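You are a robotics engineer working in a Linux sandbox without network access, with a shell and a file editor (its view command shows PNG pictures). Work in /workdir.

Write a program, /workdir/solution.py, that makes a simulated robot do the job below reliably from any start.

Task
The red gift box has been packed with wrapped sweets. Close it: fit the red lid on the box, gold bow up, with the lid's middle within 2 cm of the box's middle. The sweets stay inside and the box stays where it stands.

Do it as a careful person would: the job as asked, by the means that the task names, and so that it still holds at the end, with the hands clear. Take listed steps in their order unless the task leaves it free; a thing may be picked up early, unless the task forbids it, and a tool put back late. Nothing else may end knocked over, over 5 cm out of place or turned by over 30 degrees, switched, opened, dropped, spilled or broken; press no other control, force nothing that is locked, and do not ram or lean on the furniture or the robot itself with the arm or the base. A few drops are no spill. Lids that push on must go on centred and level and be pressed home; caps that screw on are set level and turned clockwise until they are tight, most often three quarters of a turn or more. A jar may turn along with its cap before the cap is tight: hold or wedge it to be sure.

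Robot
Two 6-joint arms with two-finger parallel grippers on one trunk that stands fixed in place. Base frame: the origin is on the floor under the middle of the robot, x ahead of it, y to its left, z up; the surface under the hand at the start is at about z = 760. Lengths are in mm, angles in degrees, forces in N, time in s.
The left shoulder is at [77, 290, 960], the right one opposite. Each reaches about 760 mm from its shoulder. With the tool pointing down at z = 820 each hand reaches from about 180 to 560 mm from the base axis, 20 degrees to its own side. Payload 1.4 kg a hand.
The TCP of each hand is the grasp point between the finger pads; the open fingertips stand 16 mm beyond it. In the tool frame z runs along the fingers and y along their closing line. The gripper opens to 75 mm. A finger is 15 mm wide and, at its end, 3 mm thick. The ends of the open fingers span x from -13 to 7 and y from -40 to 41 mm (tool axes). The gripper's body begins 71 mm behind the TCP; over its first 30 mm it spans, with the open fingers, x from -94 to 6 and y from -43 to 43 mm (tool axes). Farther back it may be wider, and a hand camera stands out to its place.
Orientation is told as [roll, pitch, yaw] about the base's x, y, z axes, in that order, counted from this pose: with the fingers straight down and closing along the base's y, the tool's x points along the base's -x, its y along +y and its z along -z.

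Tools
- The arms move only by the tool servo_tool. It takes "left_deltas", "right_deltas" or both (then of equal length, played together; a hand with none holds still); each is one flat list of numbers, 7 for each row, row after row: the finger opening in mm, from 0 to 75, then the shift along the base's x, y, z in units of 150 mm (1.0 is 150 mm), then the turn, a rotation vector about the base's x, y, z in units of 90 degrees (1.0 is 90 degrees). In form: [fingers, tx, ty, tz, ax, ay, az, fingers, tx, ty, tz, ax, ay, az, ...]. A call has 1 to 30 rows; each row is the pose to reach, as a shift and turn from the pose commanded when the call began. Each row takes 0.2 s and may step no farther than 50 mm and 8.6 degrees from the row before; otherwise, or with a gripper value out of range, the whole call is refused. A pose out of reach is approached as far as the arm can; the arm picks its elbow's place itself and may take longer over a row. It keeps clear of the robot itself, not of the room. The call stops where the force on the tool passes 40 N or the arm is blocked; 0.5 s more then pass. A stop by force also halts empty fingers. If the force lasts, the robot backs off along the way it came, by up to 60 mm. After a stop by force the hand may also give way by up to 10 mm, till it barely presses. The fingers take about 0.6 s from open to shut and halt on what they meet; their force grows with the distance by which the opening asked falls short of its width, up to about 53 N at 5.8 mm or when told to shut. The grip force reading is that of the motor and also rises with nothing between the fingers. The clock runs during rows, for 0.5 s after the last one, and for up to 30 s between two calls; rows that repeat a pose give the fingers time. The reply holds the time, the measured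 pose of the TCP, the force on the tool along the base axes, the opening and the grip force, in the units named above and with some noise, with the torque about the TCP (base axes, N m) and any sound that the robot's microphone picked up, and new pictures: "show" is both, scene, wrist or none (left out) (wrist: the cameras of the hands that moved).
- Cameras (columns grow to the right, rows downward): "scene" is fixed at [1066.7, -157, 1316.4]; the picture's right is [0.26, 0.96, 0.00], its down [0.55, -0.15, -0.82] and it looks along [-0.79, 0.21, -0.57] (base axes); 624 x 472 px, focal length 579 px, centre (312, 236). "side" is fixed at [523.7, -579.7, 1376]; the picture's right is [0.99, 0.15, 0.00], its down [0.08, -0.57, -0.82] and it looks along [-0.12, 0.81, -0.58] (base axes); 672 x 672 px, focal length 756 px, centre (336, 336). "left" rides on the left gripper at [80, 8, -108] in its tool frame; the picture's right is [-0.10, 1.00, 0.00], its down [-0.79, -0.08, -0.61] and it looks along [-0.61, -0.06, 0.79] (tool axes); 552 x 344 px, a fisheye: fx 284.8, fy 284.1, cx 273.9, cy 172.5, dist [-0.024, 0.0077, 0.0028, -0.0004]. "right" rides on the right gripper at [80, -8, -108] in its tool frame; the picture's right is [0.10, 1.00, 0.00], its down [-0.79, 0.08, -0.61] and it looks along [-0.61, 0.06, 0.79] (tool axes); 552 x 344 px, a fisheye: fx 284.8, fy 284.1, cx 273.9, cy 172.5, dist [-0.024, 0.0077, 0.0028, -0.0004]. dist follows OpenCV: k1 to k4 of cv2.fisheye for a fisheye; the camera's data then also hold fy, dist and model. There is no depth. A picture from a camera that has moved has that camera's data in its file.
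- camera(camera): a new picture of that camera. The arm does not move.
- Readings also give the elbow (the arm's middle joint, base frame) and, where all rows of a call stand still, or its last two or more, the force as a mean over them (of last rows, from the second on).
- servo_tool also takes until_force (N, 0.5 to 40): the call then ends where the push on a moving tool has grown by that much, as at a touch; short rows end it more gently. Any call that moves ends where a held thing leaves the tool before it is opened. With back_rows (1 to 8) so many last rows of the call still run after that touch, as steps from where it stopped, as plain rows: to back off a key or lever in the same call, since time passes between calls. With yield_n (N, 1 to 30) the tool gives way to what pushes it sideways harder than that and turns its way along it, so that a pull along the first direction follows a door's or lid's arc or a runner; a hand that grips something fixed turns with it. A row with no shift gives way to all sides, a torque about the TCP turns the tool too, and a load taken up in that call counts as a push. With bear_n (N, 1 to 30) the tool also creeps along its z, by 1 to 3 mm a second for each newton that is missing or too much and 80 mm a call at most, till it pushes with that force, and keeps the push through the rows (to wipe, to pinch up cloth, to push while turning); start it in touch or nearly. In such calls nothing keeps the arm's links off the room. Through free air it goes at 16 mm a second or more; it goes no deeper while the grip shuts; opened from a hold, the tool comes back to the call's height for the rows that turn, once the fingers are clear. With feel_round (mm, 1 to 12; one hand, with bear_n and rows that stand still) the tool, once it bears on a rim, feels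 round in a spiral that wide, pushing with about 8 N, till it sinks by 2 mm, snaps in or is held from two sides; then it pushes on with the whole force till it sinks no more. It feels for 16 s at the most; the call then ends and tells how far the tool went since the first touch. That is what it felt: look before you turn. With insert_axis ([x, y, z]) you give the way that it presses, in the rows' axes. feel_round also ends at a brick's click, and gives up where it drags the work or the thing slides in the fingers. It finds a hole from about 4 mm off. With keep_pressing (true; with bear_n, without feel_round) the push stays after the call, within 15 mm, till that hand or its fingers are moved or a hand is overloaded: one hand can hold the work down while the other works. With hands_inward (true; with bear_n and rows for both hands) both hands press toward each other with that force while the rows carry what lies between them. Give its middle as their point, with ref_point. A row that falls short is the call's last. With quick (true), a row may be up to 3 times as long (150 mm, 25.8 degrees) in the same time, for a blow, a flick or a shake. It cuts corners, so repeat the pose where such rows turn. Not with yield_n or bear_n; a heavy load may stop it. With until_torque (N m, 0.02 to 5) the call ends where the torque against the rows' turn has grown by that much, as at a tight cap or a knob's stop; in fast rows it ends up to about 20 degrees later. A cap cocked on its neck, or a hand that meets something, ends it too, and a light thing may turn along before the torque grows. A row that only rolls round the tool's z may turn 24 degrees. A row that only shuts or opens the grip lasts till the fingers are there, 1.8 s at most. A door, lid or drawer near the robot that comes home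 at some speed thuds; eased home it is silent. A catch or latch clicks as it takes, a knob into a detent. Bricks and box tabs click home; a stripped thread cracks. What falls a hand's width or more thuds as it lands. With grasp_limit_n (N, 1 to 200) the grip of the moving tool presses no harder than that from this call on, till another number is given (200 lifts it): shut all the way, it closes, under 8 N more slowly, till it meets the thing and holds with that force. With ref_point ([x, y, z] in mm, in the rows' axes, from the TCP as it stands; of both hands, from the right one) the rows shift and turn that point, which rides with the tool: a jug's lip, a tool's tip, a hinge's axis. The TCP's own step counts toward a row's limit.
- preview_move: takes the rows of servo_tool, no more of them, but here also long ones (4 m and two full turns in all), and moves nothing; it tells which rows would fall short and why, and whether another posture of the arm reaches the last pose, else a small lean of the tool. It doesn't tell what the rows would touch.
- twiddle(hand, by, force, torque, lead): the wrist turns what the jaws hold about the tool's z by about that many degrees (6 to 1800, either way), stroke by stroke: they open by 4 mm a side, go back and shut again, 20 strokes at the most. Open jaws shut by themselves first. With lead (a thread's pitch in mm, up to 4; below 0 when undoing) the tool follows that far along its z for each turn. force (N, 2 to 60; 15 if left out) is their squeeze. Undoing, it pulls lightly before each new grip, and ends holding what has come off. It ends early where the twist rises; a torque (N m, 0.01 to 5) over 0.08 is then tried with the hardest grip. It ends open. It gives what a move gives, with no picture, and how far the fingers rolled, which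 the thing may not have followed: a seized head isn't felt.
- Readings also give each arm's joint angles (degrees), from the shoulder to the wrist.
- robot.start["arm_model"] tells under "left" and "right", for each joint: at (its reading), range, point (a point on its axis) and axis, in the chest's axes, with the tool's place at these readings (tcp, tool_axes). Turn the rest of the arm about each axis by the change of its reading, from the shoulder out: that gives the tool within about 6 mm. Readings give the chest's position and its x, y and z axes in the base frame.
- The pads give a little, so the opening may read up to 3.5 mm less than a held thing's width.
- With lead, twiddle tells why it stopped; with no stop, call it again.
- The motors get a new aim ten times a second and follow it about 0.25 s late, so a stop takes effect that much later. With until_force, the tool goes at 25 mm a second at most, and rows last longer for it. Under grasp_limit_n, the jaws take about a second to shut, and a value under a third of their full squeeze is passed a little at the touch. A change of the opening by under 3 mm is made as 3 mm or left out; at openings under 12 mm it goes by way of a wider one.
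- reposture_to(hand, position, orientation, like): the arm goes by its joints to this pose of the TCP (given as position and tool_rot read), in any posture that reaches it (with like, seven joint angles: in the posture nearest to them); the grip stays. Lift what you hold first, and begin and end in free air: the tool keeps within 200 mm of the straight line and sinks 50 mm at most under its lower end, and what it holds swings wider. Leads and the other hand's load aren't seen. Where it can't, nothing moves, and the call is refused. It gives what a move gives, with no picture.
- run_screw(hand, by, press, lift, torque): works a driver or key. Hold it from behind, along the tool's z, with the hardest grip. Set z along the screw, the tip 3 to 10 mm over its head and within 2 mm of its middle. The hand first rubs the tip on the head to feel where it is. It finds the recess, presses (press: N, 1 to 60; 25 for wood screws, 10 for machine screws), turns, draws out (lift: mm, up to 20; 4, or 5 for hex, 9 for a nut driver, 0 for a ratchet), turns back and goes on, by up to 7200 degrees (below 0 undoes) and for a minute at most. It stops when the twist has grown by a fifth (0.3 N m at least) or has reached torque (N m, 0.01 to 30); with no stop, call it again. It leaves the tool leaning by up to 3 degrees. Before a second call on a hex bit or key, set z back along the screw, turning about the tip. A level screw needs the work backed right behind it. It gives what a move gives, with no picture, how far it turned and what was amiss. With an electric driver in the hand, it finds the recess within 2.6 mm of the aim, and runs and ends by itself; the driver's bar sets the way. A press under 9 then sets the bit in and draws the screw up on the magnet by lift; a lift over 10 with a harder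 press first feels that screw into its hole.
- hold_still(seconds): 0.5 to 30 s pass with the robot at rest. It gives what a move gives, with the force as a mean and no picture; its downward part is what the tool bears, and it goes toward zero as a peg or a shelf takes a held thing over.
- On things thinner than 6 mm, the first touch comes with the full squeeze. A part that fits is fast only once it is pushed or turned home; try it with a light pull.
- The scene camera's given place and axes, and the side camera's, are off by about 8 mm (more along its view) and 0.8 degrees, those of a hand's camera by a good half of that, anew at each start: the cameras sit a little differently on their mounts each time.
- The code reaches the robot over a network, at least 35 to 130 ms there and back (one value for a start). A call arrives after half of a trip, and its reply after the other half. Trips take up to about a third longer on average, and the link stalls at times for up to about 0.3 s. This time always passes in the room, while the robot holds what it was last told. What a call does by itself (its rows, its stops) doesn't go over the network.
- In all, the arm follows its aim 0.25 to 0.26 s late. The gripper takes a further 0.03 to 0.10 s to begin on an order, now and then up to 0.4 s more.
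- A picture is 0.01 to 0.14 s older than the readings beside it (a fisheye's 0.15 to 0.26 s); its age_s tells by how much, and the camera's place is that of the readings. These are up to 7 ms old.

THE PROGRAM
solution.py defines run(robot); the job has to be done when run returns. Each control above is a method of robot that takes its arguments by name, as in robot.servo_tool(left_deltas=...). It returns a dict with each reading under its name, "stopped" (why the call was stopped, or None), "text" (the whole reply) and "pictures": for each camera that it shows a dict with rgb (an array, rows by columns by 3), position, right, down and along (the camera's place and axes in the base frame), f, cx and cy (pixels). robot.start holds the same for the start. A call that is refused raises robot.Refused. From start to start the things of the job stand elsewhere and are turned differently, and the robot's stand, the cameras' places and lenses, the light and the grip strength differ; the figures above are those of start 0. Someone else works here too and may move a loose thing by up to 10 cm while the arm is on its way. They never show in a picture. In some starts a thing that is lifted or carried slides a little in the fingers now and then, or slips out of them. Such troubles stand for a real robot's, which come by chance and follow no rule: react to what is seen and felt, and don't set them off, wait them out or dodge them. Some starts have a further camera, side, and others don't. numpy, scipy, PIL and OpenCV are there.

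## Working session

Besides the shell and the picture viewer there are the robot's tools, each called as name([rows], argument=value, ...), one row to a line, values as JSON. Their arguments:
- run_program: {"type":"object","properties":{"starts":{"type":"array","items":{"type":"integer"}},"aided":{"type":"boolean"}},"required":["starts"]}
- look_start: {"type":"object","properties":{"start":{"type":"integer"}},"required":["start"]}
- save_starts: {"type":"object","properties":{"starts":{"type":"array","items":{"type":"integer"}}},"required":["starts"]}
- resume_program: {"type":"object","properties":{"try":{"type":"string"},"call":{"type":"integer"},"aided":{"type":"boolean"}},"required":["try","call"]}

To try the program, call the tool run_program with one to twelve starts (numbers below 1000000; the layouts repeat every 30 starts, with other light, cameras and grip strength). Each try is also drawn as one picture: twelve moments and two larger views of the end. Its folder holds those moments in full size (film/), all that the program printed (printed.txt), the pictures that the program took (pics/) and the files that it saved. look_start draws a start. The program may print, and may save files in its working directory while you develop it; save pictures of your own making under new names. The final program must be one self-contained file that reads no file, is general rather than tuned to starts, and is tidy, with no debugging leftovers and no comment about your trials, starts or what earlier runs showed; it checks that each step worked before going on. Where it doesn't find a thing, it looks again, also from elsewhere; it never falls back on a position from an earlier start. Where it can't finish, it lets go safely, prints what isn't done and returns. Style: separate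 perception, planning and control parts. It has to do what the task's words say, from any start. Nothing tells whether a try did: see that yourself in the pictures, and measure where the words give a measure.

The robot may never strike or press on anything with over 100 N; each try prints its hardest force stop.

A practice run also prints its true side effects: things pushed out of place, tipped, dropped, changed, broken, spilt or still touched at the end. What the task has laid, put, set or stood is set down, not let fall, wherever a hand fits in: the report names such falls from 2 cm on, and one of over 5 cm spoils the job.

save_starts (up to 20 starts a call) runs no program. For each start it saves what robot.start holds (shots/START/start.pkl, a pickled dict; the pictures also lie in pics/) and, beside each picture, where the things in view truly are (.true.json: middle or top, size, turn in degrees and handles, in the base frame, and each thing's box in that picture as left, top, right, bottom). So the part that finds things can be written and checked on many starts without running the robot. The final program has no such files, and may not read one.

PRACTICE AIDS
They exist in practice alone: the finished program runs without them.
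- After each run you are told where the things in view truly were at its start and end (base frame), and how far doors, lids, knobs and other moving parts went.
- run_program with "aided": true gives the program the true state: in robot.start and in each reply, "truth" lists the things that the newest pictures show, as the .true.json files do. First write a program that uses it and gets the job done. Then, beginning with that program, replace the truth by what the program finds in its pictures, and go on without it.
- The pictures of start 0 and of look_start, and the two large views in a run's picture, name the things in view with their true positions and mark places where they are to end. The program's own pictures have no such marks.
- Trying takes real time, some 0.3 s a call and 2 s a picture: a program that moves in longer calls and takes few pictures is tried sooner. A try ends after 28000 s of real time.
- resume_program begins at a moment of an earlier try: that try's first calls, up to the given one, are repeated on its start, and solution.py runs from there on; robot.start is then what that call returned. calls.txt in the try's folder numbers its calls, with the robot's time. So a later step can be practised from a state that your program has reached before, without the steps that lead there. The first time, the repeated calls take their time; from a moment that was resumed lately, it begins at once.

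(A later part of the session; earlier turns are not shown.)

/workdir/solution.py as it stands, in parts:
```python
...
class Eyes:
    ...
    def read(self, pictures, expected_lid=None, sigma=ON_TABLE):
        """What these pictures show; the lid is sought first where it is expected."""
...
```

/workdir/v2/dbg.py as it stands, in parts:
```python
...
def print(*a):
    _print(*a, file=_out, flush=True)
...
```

View /workdir/viz/long_a.png

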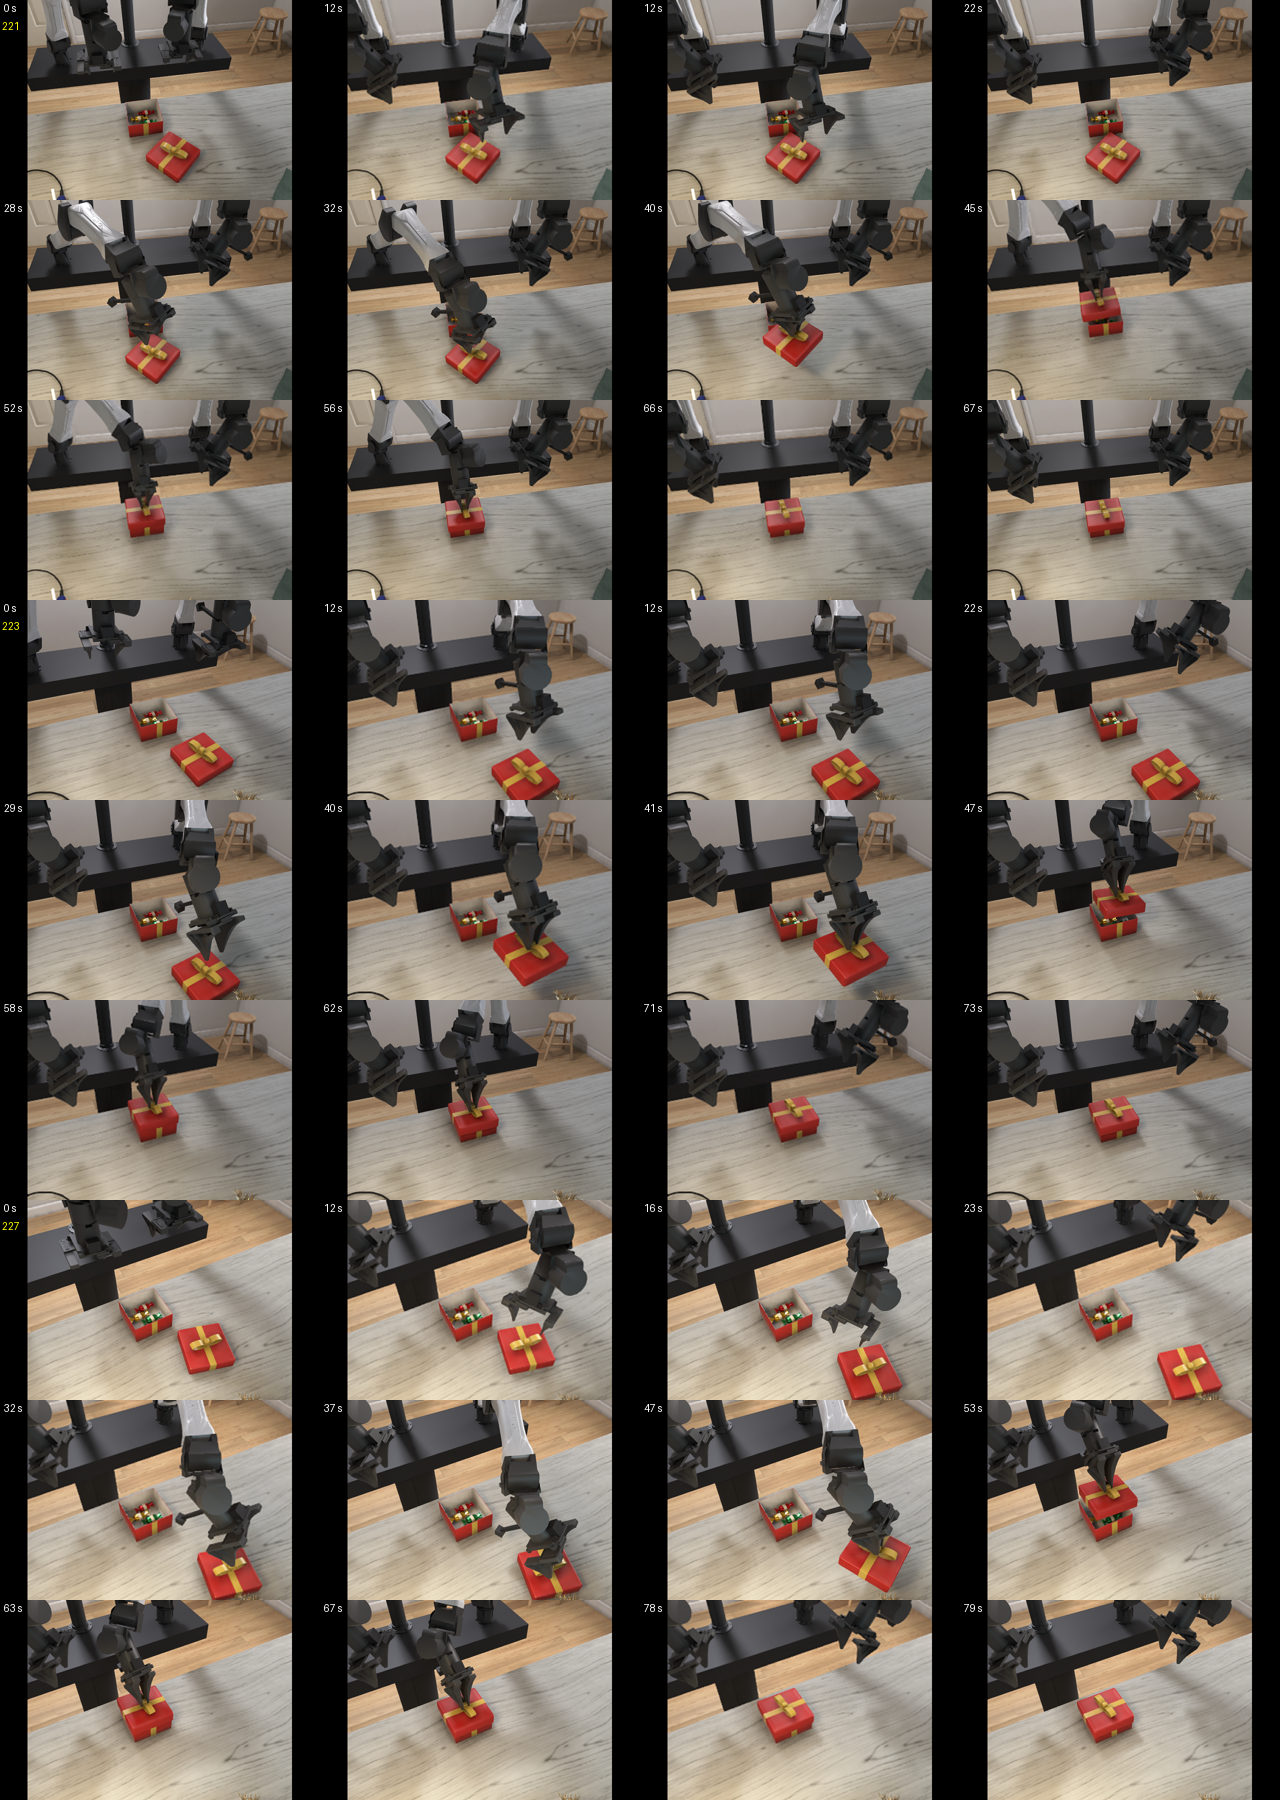

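View /workdir/viz/long_b.png

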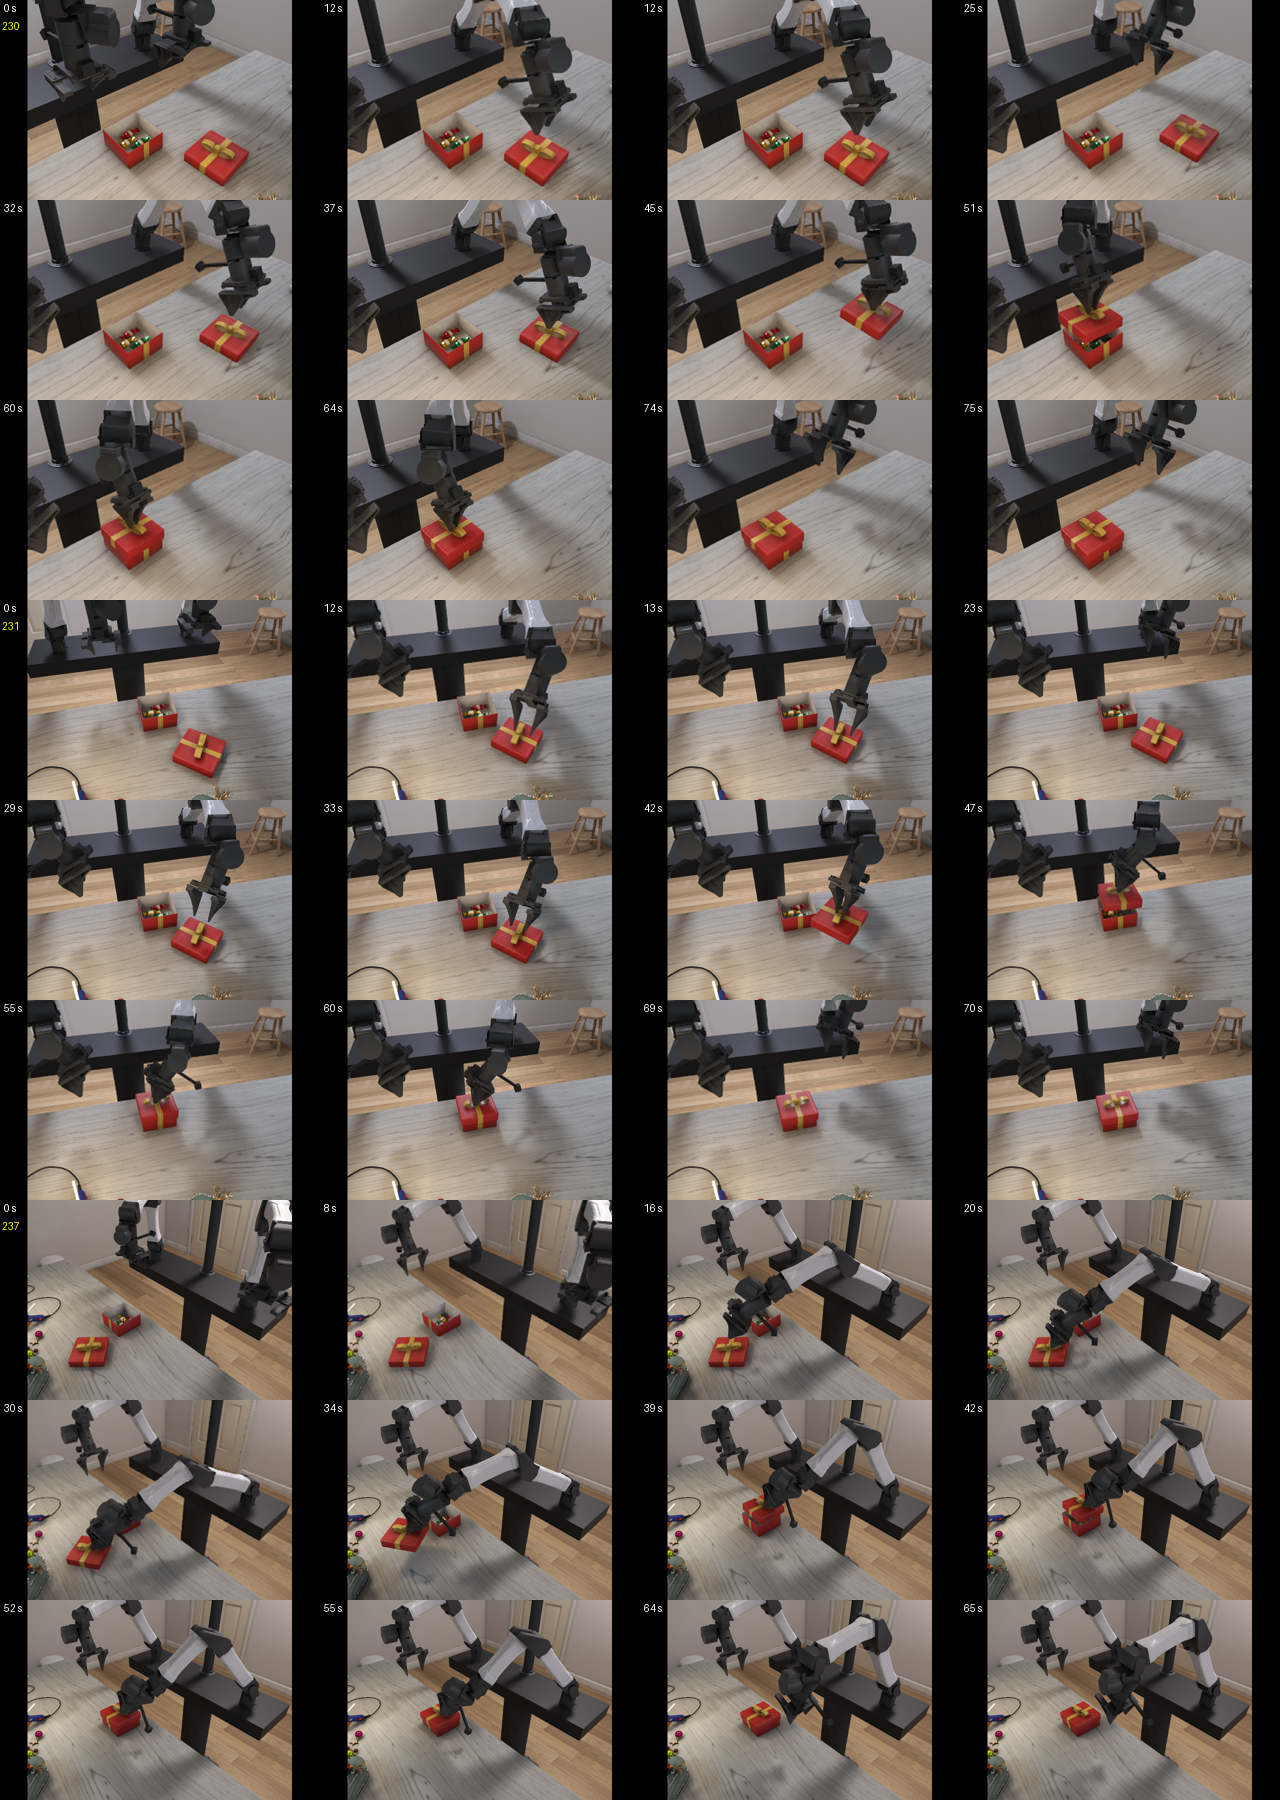

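run_program(starts=[90421,315872,48113,770204,5525,612346,28807,999008,143259,86410,437171,250932])

```text
start 90421: the program ran to its end; ended at 53 s after 48 calls; force stops 0; side effects: none; picture: runs/022_start90421/film.png
truly, at the start (base frame, mm): box lid middle [613.0, 67.0, 786.0], turned 62.0 degrees; gift box middle [440.0, 0.0, 791.0], turned -90.0 degrees; wrapped sweet middle [401.0, 15.0, 772.0], turned -90.0 degrees; wrapped sweet middle [427.0, -15.0, 772.0], turned -90.0 degrees; wrapped sweet middle [453.0, 15.0, 772.0], turned -90.0 degrees; wrapped sweet middle [479.0, -15.0, 772.0], turned -90.0 degrees; left table drawer middle [538.0, 390.0, 670.0], slid to 0.0 (shut 0.0, open 320.0)
truly, at the end (base frame, mm): box lid middle [444.0, -3.0, 822.0], turned 91.0 degrees; gift box middle [445.0, -4.0, 791.0], turned -90.0 degrees; glue gun switch middle [706.0, -251.0, 782.0], turned to 12.0 degrees (shut -12.0, open 12.0); gold fir sprig middle [813.0, 70.0, 834.0], turned -138.0 degrees
truly, parts that move: left table drawer slides from 0 (shut) to 320 (open) mm: 0 at the start, 0 to 0 on the way, 0 at the end; right table drawer slides from 0 (shut) to 320 (open) mm: 0 at the start, 0 to 0 on the way, 0 at the end; glue gun switch turns from -12 (shut) to 12 (open) degrees: 12 at the start, 12 to 12 on the way, 12 at the end; glue gun trigger turns from 0 (shut) to 20 (open) degrees: -0 at the start, -0 to -0 on the way, -0 at the end
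Done: the lid is seated on the box.

start 315872: the program ran to its end; ended at 55 s after 49 calls; force stops 0; side effects: none; picture: runs/022_start315872/film.png
truly, at the start (base frame, mm): box lid middle [610.0, 17.0, 786.0], turned 100.0 degrees; gift box middle [390.0, -50.0, 791.0], turned -90.0 degrees; wrapped sweet middle [377.0, -65.0, 772.0], turned -90.0 degrees; wrapped sweet middle [351.0, -35.0, 772.0], turned -90.0 degrees; wrapped sweet middle [403.0, -35.0, 772.0], turned -90.0 degrees; wrapped sweet middle [429.0, -65.0, 772.0], turned -90.0 degrees; glue gun switch middle [656.0, -301.0, 782.0], turned to 12.0 degrees (shut -12.0, open 12.0); glitter bauble middle [699.0, -213.0, 775.0], turned 41.0 degrees; hot glue stick middle [697.0, -307.0, 834.0], turned 11.0 degrees
truly, at the end (base frame, mm): box lid middle [392.0, -52.0, 822.0], turned 90.0 degrees; gift box middle [393.0, -52.0, 791.0], turned -90.0 degrees; glue gun switch middle [656.0, -301.0, 782.0], turned to 12.0 degrees (shut -12.0, open 12.0); hot glue stick middle [697.0, -307.0, 834.0], turned 11.0 degrees; glue gun feed collar middle [721.0, -302.0, 822.0], slid to -0.0 (shut 0.0, open 4.0); glitter bauble middle [699.0, -213.0, 775.0], turned 41.0 degrees; glue gun trigger middle [714.0, -304.0, 788.0], turned to -0.0 degrees (shut 0.0, open 20.0); glue gun middle [708.0, -305.0, 800.0], turned 11.0 degrees; wooden star middle [722.0, -194.0, 765.0], turned -170.0 degrees; glue gun cord middle [646.0, -537.0, 766.0]; frosted craft berry middle [738.0, -139.0, 768.0], turned -104.0 degrees; glue gun stand middle [769.0, -293.0, 767.0], turned to -0.0 degrees (shut 55.0, open 0.0); frosted craft berry middle [759.0, -173.0, 768.0], turned -29.0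 degrees
truly, parts that move: glue gun switch turns from -12 (shut) to 12 (open) degrees: 12 at the start, 12 to 12 on the way, 12 at the end; glue gun feed collar slides from 0 (shut) to 4 (open) mm: -0 at the start, -0 to -0 on the way, -0 at the end; glue gun trigger turns from 0 (shut) to 20 (open) degrees: -0 at the start, -0 to -0 on the way, -0 at the end; glue gun stand turns from 55 (shut) to 0 (open) degrees: -0 at the start, -0 to -0 on the way, -0 at the end
Done: the lid is seated on the box.

start 48113: the program ran to its end; ended at 54 s after 49 calls; force stops 0; side effects: none; picture: runs/022_start48113/film.png
truly, at the start (base frame, mm): box lid middle [611.0, 92.0, 786.0], turned -24.0 degrees; gift box middle [440.0, 50.0, 791.0], turned -90.0 degrees; wrapped sweet middle [427.0, 35.0, 772.0], turned -90.0 degrees; wrapped sweet middle [401.0, 65.0, 772.0], turned -90.0 degrees; wrapped sweet middle [479.0, 35.0, 772.0], turned -90.0 degrees; wrapped sweet middle [453.0, 65.0, 772.0], turned -90.0 degrees; glue gun switch middle [706.0, -201.0, 782.0], turned to 12.0 degrees (shut -12.0, open 12.0)
truly, at the end (base frame, mm): box lid middle [444.0, 51.0, 822.0], turned 0.0 degrees; gift box middle [444.0, 50.0, 791.0], turned -90.0 degrees; glue gun switch middle [706.0, -201.0, 782.0], turned to 12.0 degrees (shut -12.0, open 12.0); hot glue stick middle [747.0, -207.0, 834.0], turned 11.0 degrees; glitter bauble middle [749.0, -113.0, 775.0], turned 41.0 degrees; glue gun trigger middle [764.0, -204.0, 788.0], turned to -0.0 degrees (shut 0.0, open 20.0); glue gun middle [758.0, -205.0, 800.0], turned 11.0 degrees; wooden star middle [772.0, -94.0, 765.0], turned -170.0 degrees; glue gun cord middle [696.0,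 -437.0, 766.0]; frosted craft berry middle [788.0, -38.0, 768.0], turned -104.0 degrees; glue gun stand middle [819.0, -193.0, 767.0], turned to -0.0 degrees (shut 55.0, open 0.0); frosted craft berry middle [809.0, -73.0, 768.0], turned -29.0 degrees; glitter bauble middle [809.0, -27.0, 775.0], turned 173.0 degrees; wooden star middle [815.0, -54.0, 765.0], turned -158.0 degrees
truly, parts that move: glue gun switch turns from -12 (shut) to 12 (open) degrees: 12 at the start, 12 to 12 on the way, 12 at the end; glue gun trigger turns from 0 (shut) to 20 (open) degrees: -0 at the start, -0 to -0 on the way, -0 at the end; glue gun stand turns from 55 (shut) to 0 (open) degrees: -0 at the start, -0 to -0 on the way, -0 at the end
Done: the lid is seated on the box.

start 770204: the program ran to its end; ended at 54 s after 48 calls; force stops 0; side effects: none; picture: runs/022_start770204/film.png
truly, at the start (base frame, mm): box lid middle [643.0, 105.0, 786.0], turned -39.0 degrees; gift box middle [440.0, 50.0, 791.0], turned -90.0 degrees; wrapped sweet middle [401.0, 65.0, 772.0], turned -90.0 degrees; wrapped sweet middle [427.0, 35.0, 772.0], turned -90.0 degrees; wrapped sweet middle [453.0, 65.0, 772.0], turned -90.0 degrees; wrapped sweet middle [479.0, 35.0, 772.0], turned -90.0 degrees
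truly, at the end (base frame, mm): box lid middle [444.0, 47.0, 822.0], turned -1.0 degrees; gift box middle [444.0, 46.0, 791.0], turned -90.0 degrees; glue gun switch middle [706.0, -201.0, 782.0], turned to 12.0 degrees (shut -12.0, open 12.0); hot glue stick middle [747.0, -207.0, 834.0], turned 11.0 degrees; glitter bauble middle [749.0, -113.0, 775.0], turned 41.0 degrees; glue gun trigger middle [764.0, -204.0, 788.0], turned to -0.0 degrees (shut 0.0, open 20.0); glue gun middle [758.0, -205.0, 800.0], turned 11.0 degrees; wooden star middle [772.0, -94.0, 765.0], turned -170.0 degrees; glue gun cord middle [696.0, -437.0, 766.0]; frosted craft berry middle [788.0, -38.0, 768.0], turned -104.0 degrees; glue gun stand middle [819.0, -193.0, 767.0], turned to -0.0 degrees (shut 55.0, open 0.0); frosted craft berry middle [809.0, -73.0, 768.0], turned -29.0 degrees
truly, parts that move: glue gun switch turns from -12 (shut) to 12 (open) degrees: 12 at the start, 12 to 12 on the way, 12 at the end; right table drawer slides from 0 (shut) to 320 (open) mm: 0 at the start, 0 to 0 on the way, 0 at the end; glue gun trigger turns from 0 (shut) to 20 (open) degrees: -0 at the start, -0 to -0 on the way, -0 at the end; glue gun stand turns from 55 (shut) to 0 (open) degrees: -0 at the start, -0 to -0 on the way, -0 at the end
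Done: the lid is seated on the box.

start 5525: the program ran to its end; ended at 56 s after 50 calls; force stops 0; side effects: none; picture: runs/022_start5525/film.png
truly, at the start (base frame, mm): box lid middle [660.0, 141.0, 786.0], turned -7.0 degrees; gift box middle [490.0, 50.0, 791.0], turned -90.0 degrees; wrapped sweet middle [451.0, 65.0, 772.0], turned -90.0 degrees; wrapped sweet middle [477.0, 35.0, 772.0], turned -90.0 degrees; wrapped sweet middle [503.0, 65.0, 772.0], turned -90.0 degrees; wrapped sweet middle [529.0, 35.0, 772.0], turned -90.0 degrees
truly, at the end (base frame, mm): box lid middle [494.0, 48.0, 822.0], turned 0.0 degrees; gift box middle [493.0, 48.0, 791.0], turned -90.0 degrees; glue gun switch middle [756.0, -201.0, 782.0], turned to 12.0 degrees (shut -12.0, open 12.0); hot glue stick middle [797.0, -207.0, 834.0], turned 11.0 degrees; glitter bauble middle [799.0, -113.0, 775.0], turned 41.0 degrees; glue gun trigger middle [814.0, -204.0, 788.0], turned to -0.0 degrees (shut 0.0, open 20.0); glue gun middle [808.0, -205.0, 800.0], turned 11.0 degrees; wooden star middle [822.0, -94.0, 765.0], turned -170.0 degrees; glue gun cord middle [746.0, -437.0, 766.0]; frosted craft berry middle [838.0, -38.0, 768.0], turned -104.0 degrees; glue gun stand middle [869.0, -193.0, 767.0], turned to -0.0 degrees (shut 55.0, open 0.0); frosted craft berry middle [859.0, -73.0, 768.0], turned -29.0 degrees
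truly, parts that move: glue gun switch turns from -12 (shut) to 12 (open) degrees: 12 at the start, 12 to 12 on the way, 12 at the end; right table drawer slides from 0 (shut) to 320 (open) mm: 0 at the start, 0 to 0 on the way, 0 at the end; glue gun trigger turns from 0 (shut) to 20 (open) degrees: -0 at the start, -0 to -0 on the way, -0 at the end; glue gun stand turns from 55 (shut) to 0 (open) degrees: -0 at the start, -0 to -0 on the way, -0 at the end
Done: the lid is seated on the box.

start 612346: the program ran to its end; ended at 69 s after 49 calls; force stops 0; side effects: none; picture: runs/022_start612346/film.png
truly, at the start (base frame, mm): box lid middle [586.0, 140.0, 786.0], turned -144.0 degrees; gift box middle [390.0, 50.0, 791.0], turned -90.0 degrees; wrapped sweet middle [377.0, 35.0, 772.0], turned -90.0 degrees; wrapped sweet middle [351.0, 65.0, 772.0], turned -90.0 degrees; wrapped sweet middle [403.0, 65.0, 772.0], turned -90.0 degrees; wrapped sweet middle [429.0, 35.0, 772.0], turned -90.0 degrees
truly, at the end (base frame, mm): box lid middle [393.0, 50.0, 822.0], turned 180.0 degrees; gift box middle [393.0, 49.0, 791.0], turned -90.0 degrees; glue gun switch middle [656.0, -201.0, 782.0], turned to 12.0 degrees (shut -12.0, open 12.0); hot glue stick middle [697.0, -207.0, 834.0], turned 11.0 degrees; glitter bauble middle [699.0, -113.0, 775.0], turned 41.0 degrees; glue gun trigger middle [714.0, -204.0, 788.0], turned to -0.0 degrees (shut 0.0, open 20.0); glue gun middle [708.0, -205.0, 800.0], turned 11.0 degrees; gold fir sprig middle [763.0, 120.0, 834.0], turned -138.0 degrees
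truly, parts that move: glue gun switch turns from -12 (shut) to 12 (open) degrees: 12 at the start, 12 to 12 on the way, 12 at the end; glue gun trigger turns from 0 (shut) to 20 (open) degrees: -0 at the start, -0 to -0 on the way, -0 at the end
Done: the lid is seated on the box.

start 28807: the program ran to its end; ended at 53 s after 49 calls; force stops 0; side effects: none; picture: runs/022_start28807/film.png
truly, at the start (base frame, mm): box lid middle [559.0, 16.0, 786.0], turned -75.0 degrees; gift box middle [390.0, 0.0, 791.0], turned -90.0 degrees; wrapped sweet middle [377.0, -15.0, 772.0], turned -90.0 degrees; wrapped sweet middle [351.0, 15.0, 772.0], turned -90.0 degrees; wrapped sweet middle [429.0, -15.0, 772.0], turned -90.0 degrees; wrapped sweet middle [403.0, 15.0, 772.0], turned -90.0 degrees; glue gun switch middle [656.0, -251.0, 782.0], turned to 12.0 degrees (shut -12.0, open 12.0); hot glue stick middle [697.0, -257.0, 834.0], turned 11.0 degrees; glitter bauble middle [699.0, -163.0, 775.0], turned 41.0 degrees
truly, at the end (base frame, mm): box lid middle [393.0, -3.0, 822.0], turned -90.0 degrees; gift box middle [393.0, -3.0, 791.0], turned -90.0 degrees; glue gun switch middle [656.0, -251.0, 782.0], turned to 12.0 degrees (shut -12.0, open 12.0); hot glue stick middle [697.0, -257.0, 834.0], turned 11.0 degrees; glue gun feed collar middle [721.0, -252.0, 822.0], slid to -0.0 (shut 0.0, open 4.0); glitter bauble middle [699.0, -163.0, 775.0], turned 41.0 degrees; glue gun trigger middle [714.0, -254.0, 788.0], turned to -0.0 degrees (shut 0.0, open 20.0); glue gun middle [708.0, -255.0, 800.0], turned 11.0 degrees; wooden star middle [722.0, -144.0, 765.0], turned -170.0 degrees; glue gun cord middle [646.0, -487.0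, 766.0]; frosted craft berry middle [738.0, -89.0, 768.0], turned -104.0 degrees; glue gun stand middle [769.0, -243.0, 767.0], turned to -0.0 degrees (shut 55.0, open 0.0); frosted craft berry middle [759.0, -123.0, 768.0], turned -29.0 degrees; gold fir sprig middle [763.0, 69.0, 834.0], turned -138.0 degrees
truly, parts that move: glue gun switch turns from -12 (shut) to 12 (open) degrees: 12 at the start, 12 to 12 on the way, 12 at the end; glue gun feed collar slides from 0 (shut) to 4 (open) mm: -0 at the start, -0 to -0 on the way, -0 at the end; glue gun trigger turns from 0 (shut) to 20 (open) degrees: -0 at the start, -0 to -0 on the way, -0 at the end; glue gun stand turns from 55 (shut) to 0 (open) degrees: -0 at the start, -0 to -0 on the way, -0 at the end
Done: the lid is seated on the box.

start 999008: the program ran to its end; ended at 59 s after 50 calls; force stops 0; side effects: none; picture: runs/022_start999008/film.png
truly, at the start (base frame, mm): box lid middle [606.0, 59.0, 786.0], turned 63.0 degrees; gift box middle [440.0, -50.0, 791.0], turned -90.0 degrees; wrapped sweet middle [401.0, -35.0, 772.0], turned -90.0 degrees; wrapped sweet middle [427.0, -65.0, 772.0], turned -90.0 degrees; wrapped sweet middle [453.0, -35.0, 772.0], turned -90.0 degrees; wrapped sweet middle [479.0, -65.0, 772.0], turned -90.0 degrees; left table drawer middle [538.0, 340.0, 670.0], slid to 0.0 (shut 0.0, open 320.0)
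truly, at the end (base frame, mm): box lid middle [442.0, -53.0, 822.0], turned 90.0 degrees; gift box middle [442.0, -52.0, 791.0], turned -90.0 degrees; glue gun switch middle [706.0, -301.0, 782.0], turned to 12.0 degrees (shut -12.0, open 12.0); hot glue stick middle [747.0, -307.0, 834.0], turned 11.0 degrees; glitter bauble middle [749.0, -213.0, 775.0], turned 41.0 degrees; glue gun trigger middle [764.0, -304.0, 788.0], turned to -0.0 degrees (shut 0.0, open 20.0); glue gun middle [758.0, -305.0, 800.0], turned 11.0 degrees; wooden star middle [772.0, -194.0, 765.0], turned -170.0 degrees; glue gun cord middle [696.0, -537.0, 766.0]; frosted craft berry middle [788.0, -139.0, 768.0], turned -104.0 degrees; glue gun stand middle [819.0, -293.0, 767.0], turned to -0.0 degrees (shut 55.0, open 0.0); frosted craft berry middle [809.0, -173.0, 768.0], turned -29.0 degrees; gold fir sprig middle [813.0, 19.0, 834.0], turned -138.0 degrees
truly, parts that move: left table drawer slides from 0 (shut) to 320 (open) mm: 0 at the start, 0 to 0 on the way, 0 at the end; glue gun switch turns from -12 (shut) to 12 (open) degrees: 12 at the start, 12 to 12 on the way, 12 at the end; right table drawer slides from 0 (shut) to 320 (open) mm: 0 at the start, 0 to 0 on the way, 0 at the end; glue gun trigger turns from 0 (shut) to 20 (open) degrees: -0 at the start, -0 to -0 on the way, -0 at the end; glue gun stand turns from 55 (shut) to 0 (open) degrees: -0 at the start, -0 to -0 on the way, -0 at the end
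Done: the lid is seated on the box.

start 143259: the program ran to its end; ended at 101 s after 90 calls; force stops 0; side effects: none; picture: runs/022_start143259/film.png
truly, at the start (base frame, mm): box lid middle [665.0, 54.0, 786.0], turned 69.0 degrees; gift box middle [490.0, 0.0, 791.0], turned -90.0 degrees; wrapped sweet middle [451.0, 15.0, 772.0], turned -90.0 degrees; wrapped sweet middle [477.0, -15.0, 772.0], turned -90.0 degrees; wrapped sweet middle [503.0, 15.0, 772.0], turned -90.0 degrees; wrapped sweet middle [529.0, -15.0, 772.0], turned -90.0 degrees
truly, at the end (base frame, mm): box lid middle [493.0, -1.0, 822.0], turned -1.0 degrees; gift box middle [492.0, -1.0, 791.0], turned -90.0 degrees; glue gun switch middle [756.0, -251.0, 782.0], turned to 12.0 degrees (shut -12.0, open 12.0); hot glue stick middle [797.0, -257.0, 834.0], turned 11.0 degrees; glitter bauble middle [799.0, -163.0, 775.0], turned 41.0 degrees; glue gun trigger middle [814.0, -254.0, 788.0], turned to -0.0 degrees (shut 0.0, open 20.0); glue gun middle [808.0, -255.0, 800.0], turned 11.0 degrees; wooden star middle [822.0, -144.0, 765.0], turned -170.0 degrees; glue gun cord middle [746.0, -487.0, 766.0]; frosted craft berry middle [838.0, -89.0, 768.0], turned -104.0 degrees; glue gun stand middle [869.0, -243.0, 767.0], turned to -0.0 degrees (shut 55.0, open 0.0); frosted craft berry middle [859.0, -123.0, 768.0], turned -29.0 degrees; glitter bauble middle [859.0, -78.0, 775.0], turned 173.0 degrees
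truly, parts that move: glue gun switch turns from -12 (shut) to 12 (open) degrees: 12 at the start, 12 to 12 on the way, 12 at the end; right table drawer slides from 0 (shut) to 320 (open) mm: 0 at the start, 0 to 0 on the way, 0 at the end; glue gun trigger turns from 0 (shut) to 20 (open) degrees: -0 at the start, -0 to -0 on the way, -0 at the end; glue gun stand turns from 55 (shut) to 0 (open) degrees: -0 at the start, -0 to -0 on the way, -0 at the end; left table drawer slides from 0 (shut) to 320 (open) mm: 0 at the start, 0 to 0 on the way, 0 at the end
Done: the lid is seated on the box.

start 86410: the program ran to its end; ended at 59 s after 50 calls; force stops 0; side effects: none; picture: runs/022_start86410/film.png
truly, at the start (base frame, mm): box lid middle [616.0, -14.0, 786.0], turned 24.0 degrees; gift box middle [440.0, -50.0, 791.0], turned -90.0 degrees; wrapped sweet middle [401.0, -35.0, 772.0], turned -90.0 degrees; wrapped sweet middle [427.0, -65.0, 772.0], turned -90.0 degrees; wrapped sweet middle [453.0, -35.0, 772.0], turned -90.0 degrees; wrapped sweet middle [479.0, -65.0, 772.0], turned -90.0 degrees; left table drawer middle [538.0, 340.0, 670.0], slid to 0.0 (shut 0.0, open 320.0)
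truly, at the end (base frame, mm): box lid middle [443.0, -49.0, 822.0], turned 90.0 degrees; gift box middle [444.0, -49.0, 791.0], turned -90.0 degrees; glue gun switch middle [706.0, -301.0, 782.0], turned to 12.0 degrees (shut -12.0, open 12.0); hot glue stick middle [747.0, -307.0, 834.0], turned 11.0 degrees; glitter bauble middle [749.0, -213.0, 775.0], turned 41.0 degrees; glue gun trigger middle [764.0, -304.0, 788.0], turned to -0.0 degrees (shut 0.0, open 20.0); glue gun middle [758.0, -305.0, 800.0], turned 11.0 degrees; wooden star middle [772.0, -194.0, 765.0], turned -170.0 degrees; glue gun cord middle [696.0, -537.0, 766.0]; frosted craft berry middle [788.0, -139.0, 768.0], turned -104.0 degrees; glue gun stand middle [819.0, -293.0, 767.0], turned to -0.0 degrees (shut 55.0, open 0.0); frosted craft berry middle [809.0, -173.0, 768.0], turned -29.0 degrees; glitter bauble middle [809.0, -128.0, 775.0], turned 173.0 degrees; wooden star middle [815.0, -154.0, 765.0], turned -158.0 degrees
truly, parts that move: left table drawer slides from 0 (shut) to 320 (open) mm: 0 at the start, 0 to 0 on the way, 0 at the end; glue gun switch turns from -12 (shut) to 12 (open) degrees: 12 at the start, 12 to 12 on the way, 12 at the end; glue gun trigger turns from 0 (shut) to 20 (open) degrees: -0 at the start, -0 to -0 on the way, -0 at the end; glue gun stand turns from 55 (shut) to 0 (open) degrees: -0 at the start, -0 to -0 on the way, -0 at the end
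Done: the lid is seated on the box.

start 437171: the program ran to its end; ended at 55 s after 48 calls; force stops 0; side effects: none; picture: runs/022_start437171/film.png
truly, at the start (base frame, mm): box lid middle [560.0, 72.0, 786.0], turned -139.0 degrees; gift box middle [390.0, 0.0, 791.0], turned -90.0 degrees; wrapped sweet middle [377.0, -15.0, 772.0], turned -90.0 degrees; wrapped sweet middle [351.0, 15.0, 772.0], turned -90.0 degrees; wrapped sweet middle [429.0, -15.0, 772.0], turned -90.0 degrees; wrapped sweet middle [403.0, 15.0, 772.0], turned -90.0 degrees; glue gun switch middle [656.0, -251.0, 782.0], turned to 12.0 degrees (shut -12.0, open 12.0); hot glue stick middle [697.0, -257.0, 834.0], turned 11.0 degrees; glitter bauble middle [699.0, -163.0, 775.0], turned 41.0 degrees
truly, at the end (base frame, mm): box lid middle [392.0, -1.0, 822.0], turned 180.0 degrees; gift box middle [392.0, -2.0, 791.0], turned -90.0 degrees; glue gun switch middle [656.0, -251.0, 782.0], turned to 12.0 degrees (shut -12.0, open 12.0); hot glue stick middle [697.0, -257.0, 834.0], turned 11.0 degrees; glitter bauble middle [699.0, -163.0, 775.0], turned 41.0 degrees; glue gun trigger middle [714.0, -254.0, 788.0], turned to -0.0 degrees (shut 0.0, open 20.0); glue gun middle [708.0, -255.0, 800.0], turned 11.0 degrees; wooden star middle [722.0, -144.0, 765.0], turned -170.0 degrees; glue gun cord middle [646.0, -487.0, 766.0]; frosted craft berry middle [738.0, -89.0, 768.0], turned -104.0 degrees; glue gun stand middle [769.0, -243.0, 767.0], turned to -0.0 degrees (shut 55.0, open 0.0); frosted craft berry middle [759.0, -123.0, 768.0], turned -29.0 degrees; gold fir sprig middle [763.0, 69.0, 834.0], turned -138.0 degrees; glitter bauble middle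 [759.0, -78.0, 775.0], turned 173.0 degrees
truly, parts that move: glue gun switch turns from -12 (shut) to 12 (open) degrees: 12 at the start, 12 to 12 on the way, 12 at the end; glue gun trigger turns from 0 (shut) to 20 (open) degrees: -0 at the start, -0 to -0 on the way, -0 at the end; glue gun stand turns from 55 (shut) to 0 (open) degrees: -0 at the start, -0 to -0 on the way, -0 at the end
Done: the lid is seated on the box.

start 250932: the program ran to its end; ended at 55 s after 50 calls; force stops 0; side effects: none; picture: runs/022_start250932/film.png
truly, at the start (base frame, mm): box lid middle [600.0, 43.0, 786.0], turned -116.0 degrees; gift box middle [440.0, 0.0, 791.0], turned -90.0 degrees; wrapped sweet middle [401.0, 15.0, 772.0], turned -90.0 degrees; wrapped sweet middle [427.0, -15.0, 772.0], turned -90.0 degrees; wrapped sweet middle [453.0, 15.0, 772.0], turned -90.0 degrees; wrapped sweet middle [479.0, -15.0, 772.0], turned -90.0 degrees
truly, at the end (base frame, mm): box lid middle [443.0, 1.0, 822.0], turned -90.0 degrees; gift box middle [443.0, 1.0, 791.0], turned -90.0 degrees; gold fir sprig middle [813.0, 69.0, 834.0], turned -138.0 degrees
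truly, parts that move: left table drawer slides from 0 (shut) to 320 (open) mm: 0 at the start, 0 to 0 on the way, 0 at the end; glue gun trigger turns from 0 (shut) to 20 (open) degrees: -0 at the start, -0 to -0 on the way, -0 at the end
Done: the lid is seated on the box.
```

```bash
cd /workdir && python3 - <<'E'
import ast, re, collections
src = open("solution.py").read()
tree = ast.parse(src)
stores, loads = collections.Counter(), collections.Counter()
for n in ast.walk(tree):
    if isinstance(n, ast.Name): (loads if isinstance(n.ctx, ast.Load) else stores)[n.id] += 1
    elif isinstance(n, ast.Attribute): (loads if isinstance(n.ctx, ast.Load) else stores)[n.attr] += 1
    elif isinstance(n, (ast.FunctionDef, ast.ClassDef)): stores[n.name] += 1
    elif isinstance(n, ast.arg): stores[n.arg] += 1
print("never read:", [k for k in stores if not loads[k]])
print(re.findall(r"open\(|truth|pickle|imwrite|print\(|sleep", src))
E
```

```text
never read: ['_']
['print(']
```

```bash
cd /workdir && python3 - <<'E'
from PIL import Image, ImageDraw
runs = ["022_start143259","022_start612346"]
out = Image.new("RGB", (1280, 1200))
for i, r in enumerate(runs):
    im = Image.open(f"runs/{r}/film.png").convert("RGB").crop((0,0,1280,600))
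    out.paste(im, (0, 600*i))
out.save("viz/long_c.png")
E
for r in 022_start143259 022_start612346 019_start214; do echo -n "$r: "; awk '{printf "%s%s ", ($4=="hold_still"?"L":($4=="camera"?"c":"m")), int($2)}' runs/$r/calls.txt; echo; done
```

```text
022_start143259: m8 m13 L14 c14 c14 c14 c14 m17 L18 c18 c18 c18 c18 m22 m26 L27 c27 c27 c27 c27 m34 L35 c35 c35 c35 c35 m37 L38 c38 c38 c38 c38 m41 m44 m47 m51 L52 c52 c52 c52 c52 m58 L59 c59 c59 c59 c59 m62 L63 c63 c63 c63 c63 m66 m69 m71 L72 c72 c72 c72 c73 m76 L78 c78 c78 c78 c78 m80 m81 m82 m86 L87 c87 c87 c87 c87 m89 L90 c90 c90 c91 c91 m93 m95 m99 L100 c100 c100 c100 c100 
022_start612346: m6 m10 L11 c11 c11 c11 c12 m14 L15 c15 c16 c16 c16 m25 m28 m31 L32 c32 c33 c33 c33 m44 L45 c45 c45 c45 c45 m48 m49 m52 L54 c54 c54 c54 c54 m56 L57 c57 c58 c58 c58 m59 m62 m67 L68 c68 c68 c68 c68 
019_start214: m7 m12 L13 c13 c13 c13 c14 m16 L17 c17 c17 c17 c17 m26 m29 m32 L33 c33 c33 c33 c33 m44 L45 c45 c45 c45 c45 m48 m49 m53 L54 c54 c54 c54 c54 m56 L57 c57 c57 c58 c58 m59 m62 m66 L67 c67 c67 c67 c68 
```

View /workdir/viz/long_c.png

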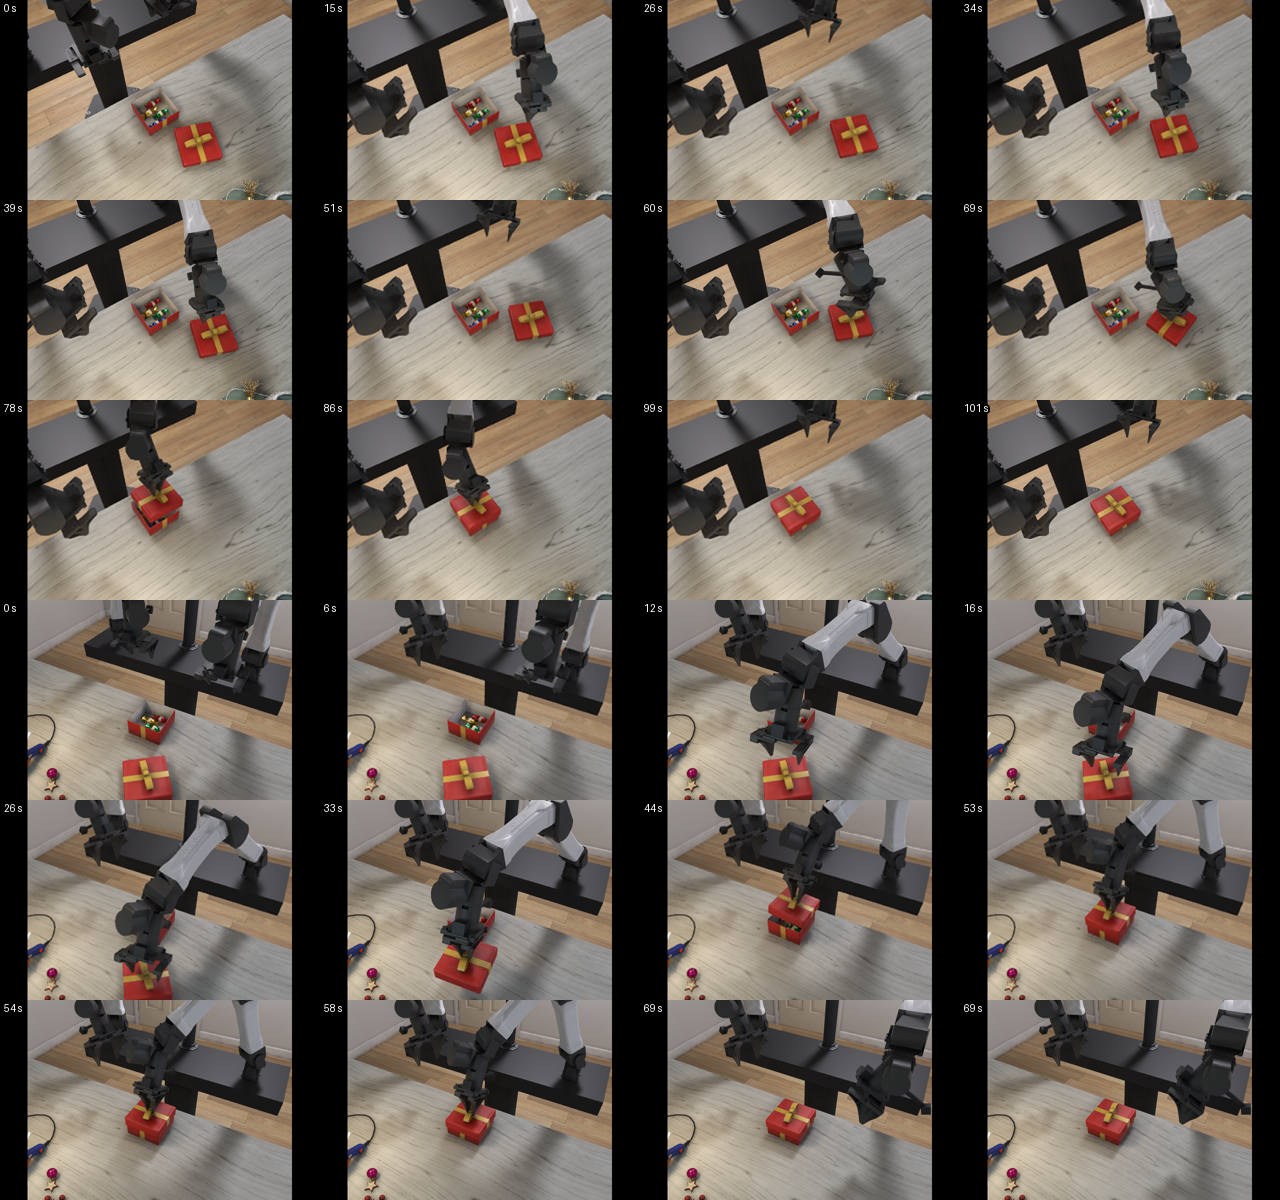

